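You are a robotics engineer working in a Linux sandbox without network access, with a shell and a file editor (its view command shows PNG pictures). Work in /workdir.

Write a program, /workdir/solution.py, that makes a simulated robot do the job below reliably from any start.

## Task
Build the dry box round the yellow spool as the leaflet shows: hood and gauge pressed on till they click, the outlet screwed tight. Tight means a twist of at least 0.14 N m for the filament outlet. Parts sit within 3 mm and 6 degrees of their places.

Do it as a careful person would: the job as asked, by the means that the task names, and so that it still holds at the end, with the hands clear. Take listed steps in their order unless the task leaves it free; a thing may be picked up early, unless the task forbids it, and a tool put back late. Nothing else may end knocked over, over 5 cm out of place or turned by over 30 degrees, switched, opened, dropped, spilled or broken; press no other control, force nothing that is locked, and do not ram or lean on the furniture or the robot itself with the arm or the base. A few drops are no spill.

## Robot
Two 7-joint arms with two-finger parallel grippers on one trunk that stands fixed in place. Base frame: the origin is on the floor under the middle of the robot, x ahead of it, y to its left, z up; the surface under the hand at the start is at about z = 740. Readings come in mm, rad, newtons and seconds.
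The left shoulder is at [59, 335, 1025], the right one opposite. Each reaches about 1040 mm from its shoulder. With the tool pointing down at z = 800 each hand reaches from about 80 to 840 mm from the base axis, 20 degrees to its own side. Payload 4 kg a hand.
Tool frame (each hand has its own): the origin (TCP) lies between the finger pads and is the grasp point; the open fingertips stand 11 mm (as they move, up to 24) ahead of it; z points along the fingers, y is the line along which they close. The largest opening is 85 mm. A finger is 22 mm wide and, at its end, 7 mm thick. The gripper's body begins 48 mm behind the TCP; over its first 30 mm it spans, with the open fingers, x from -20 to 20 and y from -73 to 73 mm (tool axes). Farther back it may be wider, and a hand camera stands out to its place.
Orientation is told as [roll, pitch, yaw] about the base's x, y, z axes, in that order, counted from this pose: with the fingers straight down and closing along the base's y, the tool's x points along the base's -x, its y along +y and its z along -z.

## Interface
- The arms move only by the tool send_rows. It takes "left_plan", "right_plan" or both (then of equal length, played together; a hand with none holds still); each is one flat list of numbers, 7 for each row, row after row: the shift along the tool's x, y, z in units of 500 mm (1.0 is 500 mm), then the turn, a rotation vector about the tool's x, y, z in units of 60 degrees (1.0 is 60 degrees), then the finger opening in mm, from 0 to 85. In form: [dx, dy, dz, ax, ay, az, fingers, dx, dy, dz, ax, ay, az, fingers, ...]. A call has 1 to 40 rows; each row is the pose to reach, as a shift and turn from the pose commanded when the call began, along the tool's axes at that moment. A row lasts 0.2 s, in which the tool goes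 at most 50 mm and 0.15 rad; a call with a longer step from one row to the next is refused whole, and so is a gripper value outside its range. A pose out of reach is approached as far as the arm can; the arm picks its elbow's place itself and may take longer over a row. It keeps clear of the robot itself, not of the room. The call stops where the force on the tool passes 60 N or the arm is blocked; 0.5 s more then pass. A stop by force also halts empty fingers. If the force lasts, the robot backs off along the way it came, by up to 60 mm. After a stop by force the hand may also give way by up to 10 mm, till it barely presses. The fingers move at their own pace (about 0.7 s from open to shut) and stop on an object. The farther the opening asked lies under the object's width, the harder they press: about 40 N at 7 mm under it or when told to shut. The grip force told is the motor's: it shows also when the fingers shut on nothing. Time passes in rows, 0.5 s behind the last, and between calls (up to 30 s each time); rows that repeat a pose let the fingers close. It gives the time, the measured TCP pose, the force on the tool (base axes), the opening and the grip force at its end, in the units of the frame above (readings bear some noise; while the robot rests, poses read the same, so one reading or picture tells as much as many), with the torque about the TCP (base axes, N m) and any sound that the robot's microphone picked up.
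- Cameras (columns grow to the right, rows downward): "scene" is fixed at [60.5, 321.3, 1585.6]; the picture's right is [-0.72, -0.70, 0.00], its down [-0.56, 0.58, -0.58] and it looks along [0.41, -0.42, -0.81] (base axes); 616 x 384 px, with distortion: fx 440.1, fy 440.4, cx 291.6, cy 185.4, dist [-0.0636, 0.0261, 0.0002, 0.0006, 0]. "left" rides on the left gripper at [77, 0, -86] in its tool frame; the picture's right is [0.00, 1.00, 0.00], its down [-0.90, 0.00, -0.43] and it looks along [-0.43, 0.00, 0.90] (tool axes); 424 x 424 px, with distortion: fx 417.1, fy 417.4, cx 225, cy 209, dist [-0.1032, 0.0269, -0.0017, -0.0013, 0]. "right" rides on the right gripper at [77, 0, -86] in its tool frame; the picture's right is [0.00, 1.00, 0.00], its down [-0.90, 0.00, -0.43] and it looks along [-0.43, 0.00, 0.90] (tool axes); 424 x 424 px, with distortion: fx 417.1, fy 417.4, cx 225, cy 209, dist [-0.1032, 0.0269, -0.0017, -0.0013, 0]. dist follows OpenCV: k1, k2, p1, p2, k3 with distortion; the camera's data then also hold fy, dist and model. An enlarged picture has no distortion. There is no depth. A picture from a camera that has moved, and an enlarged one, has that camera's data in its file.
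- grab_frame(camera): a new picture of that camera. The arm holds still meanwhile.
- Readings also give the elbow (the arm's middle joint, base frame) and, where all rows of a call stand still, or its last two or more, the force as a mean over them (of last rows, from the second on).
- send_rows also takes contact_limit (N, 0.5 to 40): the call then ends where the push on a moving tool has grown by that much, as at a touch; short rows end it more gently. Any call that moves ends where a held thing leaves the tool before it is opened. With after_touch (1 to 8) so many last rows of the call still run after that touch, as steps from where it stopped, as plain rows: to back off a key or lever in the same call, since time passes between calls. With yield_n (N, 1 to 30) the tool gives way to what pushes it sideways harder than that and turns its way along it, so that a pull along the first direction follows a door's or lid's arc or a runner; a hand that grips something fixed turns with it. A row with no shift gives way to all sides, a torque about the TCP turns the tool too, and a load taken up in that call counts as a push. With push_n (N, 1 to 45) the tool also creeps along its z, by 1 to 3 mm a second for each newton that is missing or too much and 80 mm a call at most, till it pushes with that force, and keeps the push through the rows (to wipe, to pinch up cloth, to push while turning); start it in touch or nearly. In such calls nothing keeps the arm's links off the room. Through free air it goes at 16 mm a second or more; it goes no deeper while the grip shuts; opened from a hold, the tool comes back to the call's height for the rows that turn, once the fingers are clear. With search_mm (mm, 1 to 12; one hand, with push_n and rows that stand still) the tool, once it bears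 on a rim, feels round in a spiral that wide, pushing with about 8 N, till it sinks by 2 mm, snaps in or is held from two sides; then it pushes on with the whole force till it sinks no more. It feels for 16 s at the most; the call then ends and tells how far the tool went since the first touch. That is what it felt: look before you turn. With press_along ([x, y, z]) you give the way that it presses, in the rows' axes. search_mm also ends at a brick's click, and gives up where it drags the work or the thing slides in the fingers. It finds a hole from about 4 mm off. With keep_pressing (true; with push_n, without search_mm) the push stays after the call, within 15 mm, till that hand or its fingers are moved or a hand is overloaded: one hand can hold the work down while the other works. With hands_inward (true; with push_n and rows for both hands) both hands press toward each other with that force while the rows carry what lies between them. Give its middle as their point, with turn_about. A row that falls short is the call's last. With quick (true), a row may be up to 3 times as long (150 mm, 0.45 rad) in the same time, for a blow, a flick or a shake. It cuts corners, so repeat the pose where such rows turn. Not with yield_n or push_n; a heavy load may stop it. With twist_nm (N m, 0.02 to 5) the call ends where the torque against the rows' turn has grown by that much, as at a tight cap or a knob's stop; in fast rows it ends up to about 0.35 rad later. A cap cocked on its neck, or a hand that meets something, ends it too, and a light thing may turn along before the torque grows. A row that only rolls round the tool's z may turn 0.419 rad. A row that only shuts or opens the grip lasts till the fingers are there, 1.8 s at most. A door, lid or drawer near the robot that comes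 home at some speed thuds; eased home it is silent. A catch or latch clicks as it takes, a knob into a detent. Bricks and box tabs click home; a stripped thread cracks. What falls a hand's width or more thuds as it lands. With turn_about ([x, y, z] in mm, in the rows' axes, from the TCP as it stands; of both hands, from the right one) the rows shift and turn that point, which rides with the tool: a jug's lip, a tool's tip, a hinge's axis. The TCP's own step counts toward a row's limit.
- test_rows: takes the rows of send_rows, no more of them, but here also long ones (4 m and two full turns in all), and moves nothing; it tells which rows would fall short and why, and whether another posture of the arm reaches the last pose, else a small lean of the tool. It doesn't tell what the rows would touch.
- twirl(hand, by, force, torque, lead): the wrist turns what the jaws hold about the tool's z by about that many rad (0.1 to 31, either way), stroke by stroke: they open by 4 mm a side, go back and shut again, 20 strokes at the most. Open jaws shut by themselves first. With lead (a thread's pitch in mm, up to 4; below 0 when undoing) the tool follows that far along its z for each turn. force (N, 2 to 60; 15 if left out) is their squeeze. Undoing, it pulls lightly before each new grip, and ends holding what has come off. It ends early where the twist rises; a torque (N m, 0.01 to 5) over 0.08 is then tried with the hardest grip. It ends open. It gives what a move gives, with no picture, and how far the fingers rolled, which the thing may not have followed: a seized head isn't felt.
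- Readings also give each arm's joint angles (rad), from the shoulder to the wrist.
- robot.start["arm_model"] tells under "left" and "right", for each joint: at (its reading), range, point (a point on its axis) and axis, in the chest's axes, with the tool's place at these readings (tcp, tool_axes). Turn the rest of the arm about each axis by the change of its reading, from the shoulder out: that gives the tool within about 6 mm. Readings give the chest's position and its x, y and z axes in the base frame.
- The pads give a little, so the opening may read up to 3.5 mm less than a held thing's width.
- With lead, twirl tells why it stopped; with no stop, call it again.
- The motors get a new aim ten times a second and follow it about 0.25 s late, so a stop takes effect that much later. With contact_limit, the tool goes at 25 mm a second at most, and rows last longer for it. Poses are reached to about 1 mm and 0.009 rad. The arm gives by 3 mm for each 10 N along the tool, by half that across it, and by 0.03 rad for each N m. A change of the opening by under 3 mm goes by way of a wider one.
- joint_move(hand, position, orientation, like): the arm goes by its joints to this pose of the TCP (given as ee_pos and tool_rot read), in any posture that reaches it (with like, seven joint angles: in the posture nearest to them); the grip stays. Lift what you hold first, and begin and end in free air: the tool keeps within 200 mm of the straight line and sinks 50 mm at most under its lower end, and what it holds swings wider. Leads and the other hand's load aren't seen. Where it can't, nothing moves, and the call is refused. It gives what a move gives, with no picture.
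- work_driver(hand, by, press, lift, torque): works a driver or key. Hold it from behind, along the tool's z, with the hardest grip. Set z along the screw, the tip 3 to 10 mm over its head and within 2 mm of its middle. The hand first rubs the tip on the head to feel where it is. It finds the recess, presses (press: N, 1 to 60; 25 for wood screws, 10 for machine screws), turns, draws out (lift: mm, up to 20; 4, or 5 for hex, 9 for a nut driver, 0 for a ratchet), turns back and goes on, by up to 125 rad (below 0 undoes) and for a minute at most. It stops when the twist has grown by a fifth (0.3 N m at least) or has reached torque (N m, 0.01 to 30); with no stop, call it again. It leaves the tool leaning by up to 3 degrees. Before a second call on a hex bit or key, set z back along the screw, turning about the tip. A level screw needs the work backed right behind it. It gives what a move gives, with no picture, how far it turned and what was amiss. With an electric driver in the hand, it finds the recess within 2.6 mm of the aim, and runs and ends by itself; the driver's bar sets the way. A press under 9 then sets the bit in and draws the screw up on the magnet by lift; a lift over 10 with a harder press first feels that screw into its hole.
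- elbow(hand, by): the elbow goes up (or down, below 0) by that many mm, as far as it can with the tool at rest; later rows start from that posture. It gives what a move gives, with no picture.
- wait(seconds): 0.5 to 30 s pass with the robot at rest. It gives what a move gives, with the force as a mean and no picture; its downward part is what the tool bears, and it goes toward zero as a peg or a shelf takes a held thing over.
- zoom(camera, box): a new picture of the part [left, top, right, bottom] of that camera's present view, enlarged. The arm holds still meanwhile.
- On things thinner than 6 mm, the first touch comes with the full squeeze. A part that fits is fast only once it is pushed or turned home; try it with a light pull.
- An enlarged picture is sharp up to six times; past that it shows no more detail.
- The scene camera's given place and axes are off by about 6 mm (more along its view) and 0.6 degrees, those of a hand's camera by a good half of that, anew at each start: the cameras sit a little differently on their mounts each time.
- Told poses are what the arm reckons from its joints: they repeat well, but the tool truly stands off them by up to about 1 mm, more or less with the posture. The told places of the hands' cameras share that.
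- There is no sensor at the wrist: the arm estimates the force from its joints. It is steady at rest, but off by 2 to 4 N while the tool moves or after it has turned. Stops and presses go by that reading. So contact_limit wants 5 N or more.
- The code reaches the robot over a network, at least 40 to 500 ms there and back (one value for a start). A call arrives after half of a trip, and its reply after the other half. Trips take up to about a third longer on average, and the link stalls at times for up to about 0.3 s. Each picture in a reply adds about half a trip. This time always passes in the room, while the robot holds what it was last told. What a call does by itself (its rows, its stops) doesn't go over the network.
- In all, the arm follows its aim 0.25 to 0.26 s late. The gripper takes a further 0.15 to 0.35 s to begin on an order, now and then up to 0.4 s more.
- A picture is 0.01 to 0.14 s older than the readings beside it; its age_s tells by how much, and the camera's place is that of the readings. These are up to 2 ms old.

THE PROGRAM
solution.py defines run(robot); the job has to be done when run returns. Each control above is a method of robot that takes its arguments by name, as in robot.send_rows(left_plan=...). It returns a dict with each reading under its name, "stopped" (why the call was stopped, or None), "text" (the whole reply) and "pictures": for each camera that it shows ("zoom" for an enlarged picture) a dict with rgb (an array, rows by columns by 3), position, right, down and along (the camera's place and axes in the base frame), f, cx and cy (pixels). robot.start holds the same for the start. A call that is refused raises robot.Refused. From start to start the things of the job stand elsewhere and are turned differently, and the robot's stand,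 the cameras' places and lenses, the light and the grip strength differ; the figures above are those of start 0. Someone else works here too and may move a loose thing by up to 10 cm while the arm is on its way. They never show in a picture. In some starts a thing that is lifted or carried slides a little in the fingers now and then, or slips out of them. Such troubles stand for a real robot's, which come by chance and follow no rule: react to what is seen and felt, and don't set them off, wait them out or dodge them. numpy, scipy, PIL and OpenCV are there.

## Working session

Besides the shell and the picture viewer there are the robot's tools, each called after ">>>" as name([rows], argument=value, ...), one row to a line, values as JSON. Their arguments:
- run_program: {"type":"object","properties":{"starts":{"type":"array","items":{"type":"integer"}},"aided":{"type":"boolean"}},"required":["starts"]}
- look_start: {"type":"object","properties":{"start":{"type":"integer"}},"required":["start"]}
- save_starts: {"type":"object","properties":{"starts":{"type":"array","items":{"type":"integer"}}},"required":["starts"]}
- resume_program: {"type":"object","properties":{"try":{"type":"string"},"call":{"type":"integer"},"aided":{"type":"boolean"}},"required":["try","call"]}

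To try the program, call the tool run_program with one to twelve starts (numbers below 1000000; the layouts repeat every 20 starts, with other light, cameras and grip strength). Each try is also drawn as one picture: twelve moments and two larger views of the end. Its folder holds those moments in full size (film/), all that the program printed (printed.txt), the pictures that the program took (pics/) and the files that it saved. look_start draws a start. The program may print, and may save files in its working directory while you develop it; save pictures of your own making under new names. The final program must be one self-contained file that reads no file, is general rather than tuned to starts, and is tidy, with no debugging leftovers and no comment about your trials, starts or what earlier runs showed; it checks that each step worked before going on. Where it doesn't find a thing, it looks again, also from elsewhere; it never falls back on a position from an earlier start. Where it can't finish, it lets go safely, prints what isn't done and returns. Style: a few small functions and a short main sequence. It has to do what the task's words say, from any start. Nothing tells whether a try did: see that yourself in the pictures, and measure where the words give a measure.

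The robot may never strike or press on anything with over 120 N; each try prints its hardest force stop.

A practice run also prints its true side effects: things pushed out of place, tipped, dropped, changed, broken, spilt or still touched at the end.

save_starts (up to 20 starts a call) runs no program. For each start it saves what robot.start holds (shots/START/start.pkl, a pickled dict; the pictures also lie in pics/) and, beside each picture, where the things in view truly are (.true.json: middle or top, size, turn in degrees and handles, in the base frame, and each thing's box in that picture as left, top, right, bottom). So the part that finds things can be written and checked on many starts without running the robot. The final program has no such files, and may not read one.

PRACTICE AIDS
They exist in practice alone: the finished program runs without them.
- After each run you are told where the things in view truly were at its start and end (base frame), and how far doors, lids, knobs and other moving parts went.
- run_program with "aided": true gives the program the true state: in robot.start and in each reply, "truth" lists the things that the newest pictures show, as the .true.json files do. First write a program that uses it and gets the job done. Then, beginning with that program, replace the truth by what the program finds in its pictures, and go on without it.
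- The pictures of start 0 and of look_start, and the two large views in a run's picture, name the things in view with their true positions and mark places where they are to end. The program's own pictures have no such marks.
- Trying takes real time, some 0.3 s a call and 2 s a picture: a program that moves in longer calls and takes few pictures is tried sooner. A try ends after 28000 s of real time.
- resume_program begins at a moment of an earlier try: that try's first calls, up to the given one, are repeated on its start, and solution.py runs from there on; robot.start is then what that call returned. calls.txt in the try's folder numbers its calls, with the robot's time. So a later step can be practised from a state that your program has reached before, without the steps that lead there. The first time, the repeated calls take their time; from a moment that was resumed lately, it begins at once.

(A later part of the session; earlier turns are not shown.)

>>> run_program(starts=[60,61,62,65,67,68,71,88,92,93,96,97], aided=true)

```text
start 60: the program ran to its end; ended at 541 s after 248 calls; force stops 0; side effects: none; picture: runs/050_start60/film.png
truly, at the start (base frame, mm): dry box base middle [402.0, -61.0, 760.0], turned 29.0 degrees; spool roller middle [298.0, 64.0, 753.0], turned -63.0 degrees; spool roller middle [368.0, 143.0, 753.0], turned -86.0 degrees; desiccant pod middle [259.0, -204.0, 749.0], turned -137.0 degrees; small filament spool middle [482.0, 127.0, 817.0], turned -59.0 degrees; dry box hood middle [415.0, -293.0, 840.0], turned 109.0 degrees; humidity gauge middle [302.0, -309.0, 749.0], turned 146.0 degrees; filament outlet middle [272.0, -139.0, 754.0], turned -17.0 degrees; spool chock middle [482.0, 127.0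, 753.0], turned -59.0 degrees; dry box leaflet middle [733.0, 0.0, 873.0], turned -86.0 degrees; red motor lead middle [399.0, -500.0, 743.0]; outlet stand middle [275.0, -80.0, 747.0], turned -90.0 degrees
truly, at the end (base frame, mm): dry box base middle [402.0, -62.0, 760.0], turned 29.0 degrees; spool roller middle [439.0, -41.0, 774.0], turned -151.0 degrees; spool roller middle [365.0, -82.0, 774.0], turned -151.0 degrees; desiccant pod middle [403.0, -62.0, 759.0], turned -92.0 degrees; small filament spool middle [402.0, -61.0, 842.0], turned 29.0 degrees; dry box hood middle [292.0, -352.0, 778.0], turned 95.0 degrees; humidity gauge middle [330.0, -212.0, 749.0], turned -162.0 degrees; filament outlet middle [272.0, -139.0, 754.0], turned -17.0 degrees; red motor lead middle [399.0, -500.0, 743.0]; red plug middle [275.0, -526.0, 746.0], turned 90.0 degrees; red plug middle [275.0, -474.0, 746.0], turned 90.0 degrees; green plug middle [311.0, -669.0, 746.0], turned 0.0 degrees; green plug middle [259.0, -669.0, 746.0], turned 0.0 degrees; stepper driver unit middle [410.0, -765.0, 757.0], turned -90.0 degrees; motor test rig middle [510.0, -765.0, 776.0], turned -90.0 degrees
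DROP spool 0.35 [462.7  18.1 929.1] call 143
Trouble with the spool: dropped
DROP hood 0.68 [ 452.8 -126.6 1127.5] call 217
Trouble with the hood: dropped
Trouble with the hood: the left hand fell short
Trouble with the hood: the left hand fell short
Trouble with the hood: the left hand fell short
Trouble with the hood: the left hand fell short
Trouble with the hood: the left hand fell short
Trouble with the hood: the left hand fell short
Not done: the hood could not be fitted. Still to fit: hood, gauge, outlet
Trouble in clearing the hands: the left hand fell short
Trouble in clearing the hands: the left hand fell short
Trouble in clearing the hands: the left hand fell short
real 683 pics 73

start 61: the program ran to its end; ended at 217 s after 118 calls; force stops 0; side effects: db roller0 on the floor; picture: runs/050_start61/film.png
truly, at the start (base frame, mm): dry box base middle [433.0, -3.0, 760.0], turned -98.0 degrees; spool roller middle [349.0, 153.0, 753.0], turned -79.0 degrees; spool roller middle [352.0, 285.0, 753.0], turned -95.0 degrees; desiccant pod middle [432.0, -282.0, 749.0], turned -86.0 degrees; small filament spool middle [590.0, 191.0, 817.0], turned -13.0 degrees; dry box hood middle [550.0, -147.0, 840.0], turned 93.0 degrees; humidity gauge middle [345.0, -260.0, 749.0], turned -96.0 degrees; filament outlet middle [335.0, 48.0, 754.0], turned 71.0 degrees; spool chock middle [590.0, 191.0, 753.0], turned -13.0 degrees; dry box leaflet middle [813.0, -95.0, 873.0], turned -93.0 degrees; outlet stand middle [325.0, -30.0, 747.0], turned -90.0 degrees; red motor lead middle [449.0, -450.0, 743.0]
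truly, at the end (base frame, mm): dry box base middle [433.0, -3.0, 760.0], turned -98.0 degrees; spool roller middle [435.0, 827.0, 13.0], turned -24.0 degrees; spool roller middle [352.0, 285.0, 753.0], turned -95.0 degrees; desiccant pod middle [434.0, -3.0, 759.0], turned 42.0 degrees; small filament spool middle [590.0, 191.0, 817.0], turned -13.0 degrees; dry box hood middle [550.0, -147.0, 840.0], turned 93.0 degrees; humidity gauge middle [345.0, -260.0, 749.0], turned -96.0 degrees; filament outlet middle [335.0, 48.0, 754.0], turned 71.0 degrees; red plug middle [325.0, -476.0, 746.0], turned 90.0 degrees; green plug middle [361.0, -620.0, 746.0], turned 0.0 degrees; red motor lead middle [449.0, -450.0, 743.0]; red plug middle [325.0, -424.0, 746.0], turned 90.0 degrees; green plug middle [309.0, -620.0, 746.0], turned 0.0 degrees; stepper driver unit middle [460.0, -715.0, 757.0], turned -90.0 degrees; green motor lead middle [335.0, -744.0, 743.0]; motor test rig middle [560.0, -715.0, 776.0], turned -90.0 degrees
Trouble with the roller: stopped in row 15 (right hand): the held thing left the tool
Not done: the roller is nowhere to be seen. Still to fit: roller, roller, spool, hood, gauge, outlet
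real 258 pics 48

start 62: the program ran to its end; ended at 832 s after 294 calls; force stops 0; side effects: none; picture: runs/050_start62/film.png
truly, at the start (base frame, mm): dry box base middle [519.0, -28.0, 760.0], turned -93.0 degrees; spool roller middle [365.0, 57.0, 753.0], turned -106.0 degrees; spool roller middle [524.0, 233.0, 753.0], turned -63.0 degrees; desiccant pod middle [669.0, -35.0, 749.0], turned -88.0 degrees; small filament spool middle [595.0, 138.0, 817.0], turned -18.0 degrees; dry box hood middle [514.0, -245.0, 840.0], turned -100.0 degrees; humidity gauge middle [410.0, -263.0, 749.0], turned -172.0 degrees; filament outlet middle [433.0, -17.0, 754.0], turned -174.0 degrees; spool chock middle [595.0, 138.0, 753.0], turned -18.0 degrees; outlet stand middle [375.0, -80.0, 747.0], turned -90.0 degrees; dry box leaflet middle [844.0, -42.0, 873.0], turned -83.0 degrees
truly, at the end (base frame, mm): dry box base middle [519.0, -29.0, 760.0], turned -93.0 degrees; spool roller middle [521.0, 14.0, 774.0], turned -93.0 degrees; desiccant pod middle [518.0, -28.0, 759.0], turned -74.0 degrees; small filament spool middle [520.0, -29.0, 841.0], turned 87.0 degrees; dry box hood middle [687.0, -202.0, 778.0], turned -65.0 degrees; humidity gauge middle [410.0, -263.0, 749.0], turned -172.0 degrees; filament outlet middle [433.0, -17.0, 754.0], turned -174.0 degrees; red plug middle [375.0, -526.0, 746.0], turned 90.0 degrees; red plug middle [375.0, -474.0, 746.0], turned 90.0 degrees; red motor lead middle [499.0, -500.0, 743.0]; green plug middle [359.0, -670.0, 746.0], turned 0.0 degrees; green plug middle [411.0, -670.0, 746.0], turned 0.0 degrees; stepper driver unit middle [510.0, -765.0, 757.0], turned -90.0 degrees
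DROP spool 0.28 [538.   77.4 929.5] call 144
Trouble with the spool: dropped
DROP hood 0.46 [ 515.7 -155.8 1129.1] call 220
Trouble with the hood: dropped
Trouble with the hood: no hand can take it
Trouble with the hood: no hand can take it
Trouble with the hood: no hand can take it
Trouble with the hood: no hand can take it
Trouble with the hood: no hand can take it
Trouble with the hood: no hand can take it
Not done: the hood could not be fitted. Still to fit: hood, gauge, outlet
real 1212 pics 105

start 65: the program ran to its end; ended at 815 s after 433 calls; force stops 0; side effects: none; picture: runs/050_start65/film.png
truly, at the start (base frame, mm): dry box base middle [588.0, -30.0, 760.0], turned 81.0 degrees; spool roller middle [355.0, 73.0, 753.0], turned -125.0 degrees; spool roller middle [469.0, 128.0, 753.0], turned -65.0 degrees; desiccant pod middle [451.0, 36.0, 749.0], turned -152.0 degrees; small filament spool middle [578.0, 248.0, 817.0], turned -30.0 degrees; dry box hood middle [640.0, -319.0, 840.0], turned 114.0 degrees; humidity gauge middle [362.0, -270.0, 749.0], turned 61.0 degrees; filament outlet middle [434.0, -300.0, 754.0], turned 166.0 degrees; spool chock middle [578.0, 248.0, 753.0], turned -30.0 degrees; outlet stand middle [325.0, -30.0, 747.0], turned -90.0 degrees; dry box leaflet middle [800.0, 41.0, 873.0], turned -82.0 degrees; red motor lead middle [449.0, -450.0, 743.0]; red plug middle [325.0, -424.0, 746.0], turned 90.0 degrees
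truly, at the end (base frame, mm): dry box base middle [588.0, -29.0, 760.0], turned 81.0 degrees; spool roller middle [595.0, 12.0, 774.0], turned -99.0 degrees; spool roller middle [581.0, -71.0, 774.0], turned -99.0 degrees; desiccant pod middle [588.0, -29.0, 759.0], turned -116.0 degrees; small filament spool middle [587.0, -30.0, 842.0], turned -99.0 degrees; dry box hood middle [588.0, -29.0, 850.0], turned -99.0 degrees; humidity gauge middle [595.0, 20.0, 931.0], turned 109.0 degrees; filament outlet middle [720.0, -155.0, 753.0], turned -174.0 degrees; red plug middle [325.0, -476.0, 746.0], turned 90.0 degrees; green plug middle [361.0, -619.0, 746.0], turned 0.0 degrees; red plug middle [325.0, -424.0, 746.0], turned 90.0 degrees; red motor lead middle [449.0, -450.0, 743.0]; green plug middle [309.0, -619.0, 746.0], turned 0.0 degrees; stepper driver unit middle [460.0, -715.0, 757.0], turned -90.0 degrees; green motor lead middle [335.0, -744.0, 743.0]; motor test rig middle [560.0, -715.0, 776.0], turned -90.0 degrees
DROP spool 0.25 [510.3 172.9 908.8] call 156
Trouble with the spool: dropped
Trouble with the spool: stopped in row 14 (left hand): the held thing left the tool
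DROP hood 0.5 [ 619.1 -166.6 1128.6] call 238
Trouble with the hood: dropped
Trouble with the gauge: stopped in row 10 (right hand): the held thing left the tool
Trouble with the gauge: stopped in row 19 (left hand): the held thing left the tool
Trouble with the outlet: stopped in row 16 (right hand): the held thing left the tool
Trouble with the outlet: stopped in row 19 (right hand): the held thing left the tool
Trouble with the outlet: no hand can take it
Trouble with the outlet: no hand can take it
Trouble with the outlet: no hand can take it
Trouble with the outlet: no hand can take it
Trouble with the outlet: no hand can take it
Not done: the outlet could not be fitted. Still to fit: outlet
real 1082 pics 139

start 67: the program ran to its end; ended at 725 s after 356 calls; force stops 0; side effects: none; picture: runs/050_start67/film.png
truly, at the start (base frame, mm): dry box base middle [551.0, 34.0, 760.0], turned -83.0 degrees; spool roller middle [417.0, 112.0, 753.0], turned -98.0 degrees; spool roller middle [527.0, 297.0, 753.0], turned -106.0 degrees; desiccant pod middle [650.0, -162.0, 749.0], turned -143.0 degrees; small filament spool middle [641.0, 253.0, 817.0], turned -52.0 degrees; dry box hood middle [608.0, -283.0, 840.0], turned -150.0 degrees; humidity gauge middle [436.0, 36.0, 749.0], turned -45.0 degrees; filament outlet middle [673.0, -77.0, 754.0], turned 126.0 degrees; outlet stand middle [425.0, -30.0, 747.0], turned -90.0 degrees; spool chock middle [641.0, 253.0, 753.0], turned -52.0 degrees
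truly, at the end (base frame, mm): dry box base middle [552.0, 34.0, 760.0], turned -83.0 degrees; spool roller middle [558.0, -8.0, 774.0], turned -83.0 degrees; spool roller middle [545.0, 76.0, 774.0], turned 97.0 degrees; desiccant pod middle [552.0, 34.0, 759.0], turned -166.0 degrees; small filament spool middle [550.0, 34.0, 842.0], turned 92.0 degrees; dry box hood middle [552.0, 34.0, 850.0], turned -83.0 degrees; humidity gauge middle [546.0, 83.0, 931.0], turned 8.0 degrees; red plug middle [425.0, -476.0, 746.0], turned 90.0 degrees; green plug middle [409.0, -620.0, 746.0], turned 0.0 degrees; red plug middle [425.0, -424.0, 746.0], turned 90.0 degrees; green plug middle [461.0, -620.0, 746.0], turned 0.0 degrees; red motor lead middle [549.0, -450.0, 743.0]; green motor lead middle [435.0, -744.0, 743.0]; stepper driver unit middle [560.0, -715.0, 757.0], turned -90.0 degrees; spool chock middle [642.0, 253.0, 753.0], turned -52.0 degrees
DROP spool 0.2 [597.5 192.1 909.9] call 147
Trouble with the spool: dropped
DROP hood 1.0 [ 533.9   62.8 1128.1] call 223
Trouble with the hood: dropped
Trouble with the outlet: the left hand fell short
Trouble with the outlet: the left hand fell short
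Trouble with the outlet: the left hand fell short
Trouble with the outlet: the left hand fell short
Trouble with the outlet: the left hand fell short
Trouble with the outlet: the left hand fell short
Trouble with the outlet: the left hand fell short
Not done: the outlet could not be fitted. Still to fit: outlet
Trouble in clearing the hands: the left hand fell short
Trouble in clearing the hands: the left hand fell short
Trouble in clearing the hands: the left hand fell short
real 895 pics 95

start 68: the program ran to its end; ended at 871 s after 423 calls; force stops 0; side effects: none; picture: runs/050_start68/film.png
truly, at the start (base frame, mm): dry box base middle [588.0, 0.0, 760.0], turned -73.0 degrees; spool roller middle [413.0, 34.0, 753.0], turned -61.0 degrees; spool roller middle [499.0, 266.0, 753.0], turned -111.0 degrees; desiccant pod middle [466.0, -138.0, 749.0], turned 128.0 degrees; small filament spool middle [613.0, 246.0, 817.0], turned -48.0 degrees; dry box hood middle [637.0, -293.0, 840.0], turned 16.0 degrees; humidity gauge middle [611.0, -167.0, 749.0], turned 130.0 degrees; filament outlet middle [717.0, 140.0, 754.0], turned -129.0 degrees; outlet stand middle [425.0, -30.0, 747.0], turned -90.0 degrees; spool chock middle [613.0, 246.0, 753.0], turned -48.0 degrees; red plug middle [425.0, -424.0, 746.0], turned 90.0 degrees; red motor lead middle [549.0, -450.0, 743.0]; red plug middle [425.0, -476.0, 746.0], turned 90.0 degrees; dry box leaflet middle [887.0, -10.0, 873.0], turned -91.0 degrees
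truly, at the end (base frame, mm): dry box base middle [588.0, -1.0, 760.0], turned -73.0 degrees; spool roller middle [601.0, -41.0, 774.0], turned 107.0 degrees; small filament spool middle [588.0, -1.0, 842.0], turned -73.0 degrees; dry box hood middle [588.0, -1.0, 850.0], turned 107.0 degrees; humidity gauge middle [603.0, -48.0, 931.0], turned 110.0 degrees; filament outlet middle [573.0, 51.0, 936.0], turned -35.0 degrees; red plug middle [425.0, -476.0, 746.0], turned 90.0 degrees; green plug middle [409.0, -619.0, 746.0], turned 0.0 degrees; red plug middle [425.0, -424.0, 746.0], turned 90.0 degrees; green plug middle [461.0, -619.0, 746.0], turned 0.0 degrees; red motor lead middle [549.0, -450.0, 743.0]; green motor lead middle [435.0, -744.0, 743.0]; stepper driver unit middle [560.0, -715.0, 757.0], turned -90.0 degrees
DROP spool 0.08 [600.1 210.2 909.2] call 141
Trouble with the spool: dropped
DROP hood 0.77 [ 550.4 -116.6 1128.4] call 192
Trouble with the hood: dropped
The dry box is built.
real 1124 pics 115

start 71: the program ran to its end; ended at 3120 s after 738 calls; force stops 0; side effects: none; picture: runs/050_start71/film.png
truly, at the start (base frame, mm): dry box base middle [542.0, 90.0, 760.0], turned 140.0 degrees; spool roller middle [312.0, 90.0, 753.0], turned -106.0 degrees; spool roller middle [318.0, 288.0, 753.0], turned -122.0 degrees; desiccant pod middle [361.0, -93.0, 749.0], turned 147.0 degrees; small filament spool middle [483.0, 300.0, 817.0], turned -34.0 degrees; dry box hood middle [328.0, -242.0, 840.0], turned 88.0 degrees; humidity gauge middle [557.0, -144.0, 749.0], turned -168.0 degrees; spool chock middle [483.0, 300.0, 753.0], turned -34.0 degrees; outlet stand middle [325.0, 20.0, 747.0], turned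 -90.0 degrees; dry box leaflet middle [775.0, 97.0, 873.0], turned -93.0 degrees
truly, at the end (base frame, mm): dry box base middle [542.0, 90.0, 760.0], turned 140.0 degrees; spool roller middle [509.0, 116.0, 774.0], turned -40.0 degrees; spool roller middle [575.0, 63.0, 774.0], turned 140.0 degrees; desiccant pod middle [542.0, 89.0, 759.0], turned 124.0 degrees; small filament spool middle [615.0, 191.0, 762.0], turned -52.0 degrees; dry box hood middle [533.0, 7.0, 811.0], turned 152.0 degrees; humidity gauge middle [557.0, -144.0, 749.0], turned -168.0 degrees; filament outlet middle [296.0, -55.0, 754.0], turned -139.0 degrees; green plug middle [361.0, -570.0, 746.0], turned 0.0 degrees; green plug middle [309.0, -570.0, 746.0], turned 0.0 degrees; red plug middle [325.0, -426.0, 746.0], turned 90.0 degrees; stepper driver unit middle [460.0, -665.0, 757.0], turned -90.0 degrees; red motor lead middle [449.0, -400.0, 743.0]; red plug middle [325.0, -374.0, 746.0], turned 90.0 degrees; green motor lead middle [335.0, -694.0, 743.0]; motor test rig middle [560.0, -665.0, 776.0], turned -90.0 degrees
Trouble with the roller: the fingers missed it
DROP spool 0.12 [514.  277.8 908.4] call 162
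Trouble with the spool: dropped
DROP hood 0.7 [ 499.   -28.  1129.4] call 212
Trouble with the hood: dropped
Trouble with the hood: no hand can take it
Trouble with the hood: no hand can take it
Trouble with the hood: no hand can take it
Trouble with the hood: no hand can take it
Trouble with the hood: it could not be closed in on
Trouble with the hood: no hand can take it
Not done: the hood could not be fitted. Still to fit: hood, gauge, outlet
real 4174 pics 321

start 88: the program ran to its end; ended at 328 s after 195 calls; force stops 0; side effects: none; picture: runs/050_start88/film.png
truly, at the start (base frame, mm): dry box base middle [588.0, 0.0, 760.0], turned -73.0 degrees; spool roller middle [413.0, 34.0, 753.0], turned -61.0 degrees; spool roller middle [499.0, 266.0, 753.0], turned -111.0 degrees; desiccant pod middle [466.0, -138.0, 749.0], turned 128.0 degrees; small filament spool middle [613.0, 246.0, 817.0], turned -48.0 degrees; dry box hood middle [637.0, -293.0, 840.0], turned 16.0 degrees; humidity gauge middle [611.0, -167.0, 749.0], turned 130.0 degrees; filament outlet middle [717.0, 139.0, 754.0], turned -129.0 degrees; outlet stand middle [425.0, -30.0, 747.0], turned -90.0 degrees; spool chock middle [613.0, 246.0, 753.0], turned -48.0 degrees; dry box leaflet middle [887.0, -11.0, 873.0], turned -91.0 degrees
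truly, at the end (base frame, mm): dry box base middle [588.0, -1.0, 760.0], turned -73.0 degrees; spool roller middle [601.0, -41.0, 774.0], turned 106.0 degrees; small filament spool middle [455.0, 190.0, 810.0], turned 30.0 degrees; dry box hood middle [637.0, -293.0, 840.0], turned 16.0 degrees; humidity gauge middle [611.0, -167.0, 749.0], turned 130.0 degrees; filament outlet middle [717.0, 139.0, 754.0], turned -129.0 degrees; red plug middle [425.0, -476.0, 746.0], turned 90.0 degrees; green plug middle [409.0, -620.0, 746.0], turned 0.0 degrees; red plug middle [425.0, -424.0, 746.0], turned 90.0 degrees; green plug middle [461.0, -620.0, 746.0], turned 0.0 degrees; red motor lead middle [549.0, -450.0, 743.0]; green motor lead middle [435.0, -744.0, 743.0]; stepper driver unit middle [560.0, -715.0, 757.0], turned -90.0 degrees
Trouble with the pod: the fingers missed it
DROP spool 0.16 [590.5 183.  908.7] call 160
Trouble with the spool: dropped
Trouble with the spool: the left hand fell short
Trouble with the spool: the left hand fell short
Trouble with the spool: the left hand fell short
Trouble with the spool: the left hand fell short
Trouble with the spool: the left hand fell short
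Trouble with the spool: the left hand fell short
Not done: the spool could not be fitted. Still to fit: spool, hood, gauge, outlet
real 389 pics 58

start 92: the program ran to its end; ended at 555 s after 290 calls; force stops 0; side effects: none; picture: runs/050_start92/film.png
truly, at the start (base frame, mm): dry box base middle [571.0, -3.0, 760.0], turned -6.0 degrees; spool roller middle [374.0, -5.0, 753.0], turned -63.0 degrees; spool roller middle [385.0, 132.0, 753.0], turned -63.0 degrees; desiccant pod middle [386.0, -188.0, 749.0], turned 145.0 degrees; small filament spool middle [596.0, 201.0, 817.0], turned -20.0 degrees; dry box hood middle [585.0, -231.0, 840.0], turned -156.0 degrees; humidity gauge middle [361.0, -299.0, 749.0], turned -4.0 degrees; filament outlet middle [530.0, -90.0, 754.0], turned 154.0 degrees; spool chock middle [596.0, 201.0, 753.0], turned -20.0 degrees; outlet stand middle [375.0, -80.0, 747.0], turned -90.0 degrees; red plug middle [375.0, -474.0, 746.0], turned 90.0 degrees
truly, at the end (base frame, mm): dry box base middle [571.0, -3.0, 760.0], turned -6.0 degrees; spool roller middle [529.0, 1.0, 774.0], turned -6.0 degrees; spool roller middle [613.0, -8.0, 774.0], turned 174.0 degrees; desiccant pod middle [571.0, -4.0, 759.0], turned -145.0 degrees; small filament spool middle [571.0, -3.0, 841.0], turned -6.0 degrees; dry box hood middle [571.0, -3.0, 850.0], turned 174.0 degrees; humidity gauge middle [621.0, -8.0, 931.0], turned 18.0 degrees; filament outlet middle [100.0, -135.0, 60.0], turned 11.0 degrees; red plug middle [375.0, -526.0, 746.0], turned 90.0 degrees; red plug middle [375.0, -474.0, 746.0], turned 90.0 degrees; red motor lead middle [499.0, -500.0, 743.0]; green plug middle [359.0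, -669.0, 746.0], turned 0.0 degrees; green plug middle [411.0, -669.0, 746.0], turned 0.0 degrees; stepper driver unit middle [510.0, -765.0, 757.0], turned -90.0 degrees
DROP spool 0.13 [590.7 164.7 908.6] call 144
Trouble with the spool: dropped
DROP hood 0.8 [ 596.5  -50.3 1128.3] call 196
Trouble with the hood: dropped
Not done: the outlet is nowhere to be seen. Still to fit: outlet
real 745 pics 87

start 93: the program ran to its end; ended at 628 s after 317 calls; force stops 0; side effects: none; picture: runs/050_start93/film.png
truly, at the start (base frame, mm): dry box base middle [566.0, -167.0, 760.0], turned 108.0 degrees; spool roller middle [396.0, 124.0, 753.0], turned -96.0 degrees; spool roller middle [304.0, 148.0, 753.0], turned -78.0 degrees; desiccant pod middle [423.0, -121.0, 749.0], turned -57.0 degrees; small filament spool middle [592.0, 144.0, 817.0], turned -15.0 degrees; dry box hood middle [438.0, -376.0, 840.0], turned -82.0 degrees; humidity gauge middle [534.0, -1.0, 749.0], turned 35.0 degrees; filament outlet middle [344.0, 61.0, 754.0], turned 13.0 degrees; spool chock middle [592.0, 144.0, 753.0], turned -15.0 degrees; dry box leaflet middle [805.0, 13.0, 873.0], turned -97.0 degrees; outlet stand middle [325.0, -80.0, 747.0], turned -90.0 degrees; red motor lead middle [449.0, -500.0, 743.0]; red plug middle [325.0, -474.0, 746.0], turned 90.0 degrees; red plug middle [325.0, -526.0, 746.0], turned 90.0 degrees
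truly, at the end (base frame, mm): dry box base middle [566.0, -167.0, 760.0], turned 108.0 degrees; spool roller middle [554.0, -126.0, 774.0], turned -72.0 degrees; small filament spool middle [567.0, -167.0, 841.0], turned -72.0 degrees; dry box hood middle [566.0, -167.0, 850.0], turned -72.0 degrees; humidity gauge middle [551.0, -119.0, 931.0], turned 29.0 degrees; filament outlet middle [583.0, -218.0, 936.0], turned 21.0 degrees; red plug middle [325.0, -526.0, 746.0], turned 90.0 degrees; red plug middle [325.0, -474.0, 746.0], turned 90.0 degrees; red motor lead middle [449.0, -500.0, 743.0]; green plug middle [361.0, -669.0, 746.0], turned 0.0 degrees; green plug middle [309.0, -669.0, 746.0], turned 0.0 degrees; stepper driver unit middle [460.0, -765.0, 757.0], turned -90.0 degrees
DROP spool 0.08 [564.6 107.9 910.2] call 141
Trouble with the spool: dropped
DROP hood 0.75 [ 489.5 -169.7 1128.2] call 194
Trouble with the hood: dropped
The dry box is built.
real 783 pics 81

start 96: the program ran to its end; ended at 926 s after 330 calls; force stops 0; side effects: none; picture: runs/050_start96/film.png
truly, at the start (base frame, mm): dry box base middle [419.0, 11.0, 760.0], turned 94.0 degrees; spool roller middle [308.0, 104.0, 753.0], turned -61.0 degrees; spool roller middle [375.0, 175.0, 753.0], turned -92.0 degrees; desiccant pod middle [275.0, -4.0, 749.0], turned -97.0 degrees; small filament spool middle [544.0, 128.0, 817.0], turned -53.0 degrees; dry box hood middle [425.0, -327.0, 840.0], turned -87.0 degrees; humidity gauge middle [367.0, -157.0, 749.0], turned -109.0 degrees; filament outlet middle [239.0, -166.0, 754.0], turned 44.0 degrees; spool chock middle [544.0, 128.0, 753.0], turned -53.0 degrees; outlet stand middle [275.0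, -80.0, 747.0], turned -90.0 degrees; dry box leaflet middle [771.0, -2.0, 873.0], turned -92.0 degrees
truly, at the end (base frame, mm): dry box base middle [419.0, 10.0, 760.0], turned 94.0 degrees; spool roller middle [421.0, -32.0, 774.0], turned -86.0 degrees; spool roller middle [416.0, 53.0, 774.0], turned -86.0 degrees; desiccant pod middle [419.0, 10.0, 759.0], turned -141.0 degrees; small filament spool middle [420.0, 12.0, 842.0], turned -86.0 degrees; dry box hood middle [612.0, 149.0, 798.0], turned -89.0 degrees; humidity gauge middle [367.0, -157.0, 749.0], turned -109.0 degrees; filament outlet middle [239.0, -166.0, 754.0], turned 44.0 degrees; red motor lead middle [399.0, -500.0, 743.0]; red plug middle [275.0, -526.0, 746.0], turned 90.0 degrees; red plug middle [275.0, -474.0, 746.0], turned 90.0 degrees; green plug middle [311.0, -670.0, 746.0], turned 0.0 degrees; green plug middle [259.0, -670.0, 746.0], turned 0.0 degrees; stepper driver unit middle [410.0, -765.0, 757.0], turned -90.0 degrees; motor test rig middle [510.0, -765.0, 776.0], turned -90.0 degrees
DROP spool 0.45 [509.9  46.8 909.4] call 141
Trouble with the spool: dropped
DROP hood 0.97 [ 416.7   49.6 1129.7] call 216
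Trouble with the hood: dropped
Trouble with the hood: no hand can take it
Trouble with the hood: no hand can take it
Trouble with the hood: no hand can take it
Trouble with the hood: no hand can take it
Trouble with the hood: no hand can take it
Trouble with the hood: no hand can take it
Not done: the hood could not be fitted. Still to fit: hood, gauge, outlet
real 1339 pics 122

start 97: the program ran to its end; ended at 605 s after 308 calls; force stops 0; side effects: none; picture: runs/050_start97/film.png
truly, at the start (base frame, mm): dry box base middle [666.0, -148.0, 760.0], turned -92.0 degrees; spool roller middle [388.0, 95.0, 753.0], turned -97.0 degrees; spool roller middle [355.0, 168.0, 753.0], turned -108.0 degrees; desiccant pod middle [367.0, -282.0, 749.0], turned -23.0 degrees; small filament spool middle [520.0, 187.0, 817.0], turned -5.0 degrees; dry box hood middle [522.0, -278.0, 840.0], turned -74.0 degrees; humidity gauge middle [544.0, -98.0, 749.0], turned -167.0 degrees; filament outlet middle [580.0, 37.0, 754.0], turned -153.0 degrees; spool chock middle [520.0, 187.0, 753.0], turned -5.0 degrees; outlet stand middle [375.0, -80.0, 747.0], turned -90.0 degrees; dry box leaflet middle [856.0, -50.0, 873.0], turned -85.0 degrees
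truly, at the end (base frame, mm): dry box base middle [666.0, -148.0, 760.0], turned -92.0 degrees; spool roller middle [665.0, -190.0, 774.0], turned 88.0 degrees; small filament spool middle [666.0, -148.0, 842.0], turned -92.0 degrees; dry box hood middle [666.0, -148.0, 850.0], turned -92.0 degrees; humidity gauge middle [667.0, -98.0, 931.0], turned 175.0 degrees; filament outlet middle [510.0, 137.0, 753.0], turned 75.0 degrees; red plug middle [375.0, -526.0, 746.0], turned 90.0 degrees; red plug middle [375.0, -474.0, 746.0], turned 90.0 degrees; red motor lead middle [499.0, -500.0, 743.0]; green plug middle [359.0, -670.0, 746.0], turned 0.0 degrees; green plug middle [411.0, -670.0, 746.0], turned 0.0 degrees; stepper driver unit middle [510.0, -765.0, 757.0], turned -90.0 degrees
DROP spool 0.44 [565.4 -44.  925.4] call 142
Trouble with the spool: dropped
DROP hood 0.68 [ 618.8 -164.3 1128.9] call 217
Trouble with the hood: dropped
Trouble with the outlet: no hand can take it
Trouble with the outlet: no hand can take it
Trouble with the outlet: no hand can take it
Trouble with the outlet: no hand can take it
Trouble with the outlet: no hand can take it
Trouble with the outlet: no hand can take it
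Trouble with the outlet: no hand can take it
Not done: the outlet could not be fitted. Still to fit: outlet
real 762 pics 99
```

```bash
cd /workdir; for r in 88 60 67; do echo "== $r"; sed -n '/DROP spool/,$p' runs/050_start$r/log.txt | grep -v 'examine\|stand' | cut -c1-200 | awk '{print} /fell short/{n++} n>=1{exit}' | tail -12; done
```

```text
== 88
 160  262.4 PRINT DROP spool 0.16 [590.5 183.  908.7] call 160
 161  264.0 PRINT Trouble with the spool: dropped
 171  278.6 PICK spool left [508. 166. 788.] twist 2.44 lean 0.02 cost 271 False
 177  290.7    grip 0.70 [ 71.4 -46.8 -27.4] lean [ -0.  -90.1] w 45.9  [ 0.4  0.3 -2.1] 65.3 truetilt 180
 179  297.3    grip 0.78 [ 71.7 -46.8 -26.4] lean [ -0.  -90.1] w 45.6  [-0.3 -0.3 -0.4] 3.3 truetilt 92
 184  305.1   LOWER spool True proud -0.1 F 9.49 lag [-0.7 -0.1  3.8] stretch 303
 189  313.4        send_rows ['left hand out of reach, approached as far as the arm can: row 3 (row 3: joint 4 at its end (1 is at the should'] [363.6, 219.8, 935.5]
 189  313.4 PRINT Trouble with the spool: the left hand fell short
== 60
 205  385.9    track base True 0.28 [403 -61 760] yaw 29 tilt 0 ERR [-1.  -0.1  0. ] -0.3 truetilt 0
 206  385.9 SITS spool True 0.80 [ 0.6 -0.5 -0. ] [403 -61 842] yaw -151 tilt 0 ERR [ 0.8 -0.4 -0. ] -0.3 truetilt 90
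 211  403.9 PICK hood right [ 414. -290.  942.] twist 1.79 lean 0.0 cost 2 True
 216  411.8    grip 0.77 [  -3.9    0.  -201.4] lean [0. 0.] w 16.0  [-0.2 -0.5  0.9] 0.2 truetilt 0
 217  418.0        send_rows ['heard: thud'] [452.8, -126.6, 1127.5]
 217  418.0 PRINT DROP hood 0.68 [ 452.8 -126.6 1127.5] call 217
 218  419.8        send_rows ['heard: thud'] [452.6, -126.4, 1127.5]
 218  419.8 PRINT Trouble with the hood: dropped
 231  465.7 SURVEY done
 237  500.3 PICK hood left [ 195. -357.  796.] twist 1.46 lean 0.32 cost 685 False
 238  506.0        send_rows ['left hand out of reach, approached as far as the arm can: row 3 (row 3: the arm would meet the other arm; shor'] [229.8, -355.8, 1069.6]
 238  506.0 PRINT Trouble with the hood: the left hand fell short
== 67
 303  633.6    grip 0.91 [ 11.8   0.  -26.6] lean [  0.  -55.3] w 44.8  [ 0.2  0.4 -0.2]  truetilt 90
 305  639.4    grip 0.81 [ 11.9   0.  -26.7] lean [  0.  -55.3] w 44.8  [ 0.8 -0.8 -0.9]  truetilt 1
 313  652.5   LOWER gauge False proud -0.9 F 11.84 lag [ 0.3 -0.2  4.5] stretch 319
 321  665.1 PICK gauge left [500. 240. 771.] twist 3.87 lean 0.0 cost 2 True
 326  673.9    grip 0.79 [ -0.1   0.  -32.4] lean [0. 0.] w 44.8  [ 0.3 -0.4 -0.5]  truetilt 0
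 328  680.2    grip 0.79 [ -0.1   0.  -32.4] lean [-0.  0.] w 44.8  [ 0.5  0.1 -1. ]  truetilt 0
 329  680.2    track hood True 0.61 [551  33 850] yaw -83 tilt 0 ERR [0.9 0.6 0. ] -0.3 truetilt 0
 331  683.5    grip 0.84 [ -0.1   0.  -32.4] lean [0. 0.] w 44.8  [ 0.1  0.  -0.9]  truetilt 0
 342  701.7        send_rows ['heard: snap'] [545.2, 83.2, 953.0]
 342  701.7   LOWER gauge True proud -0.9 F 3.9 lag [-0.5  0.4  0.6] stretch 595
 347  713.4        send_rows ['left hand out of reach, approached as far as the arm can: row 25 (row 25: joint 6, 7 at its end (1 is at the s'] [427.0, 392.8, 1097.7]
 347  713.4 PRINT Trouble with the outlet: the left hand fell short
```

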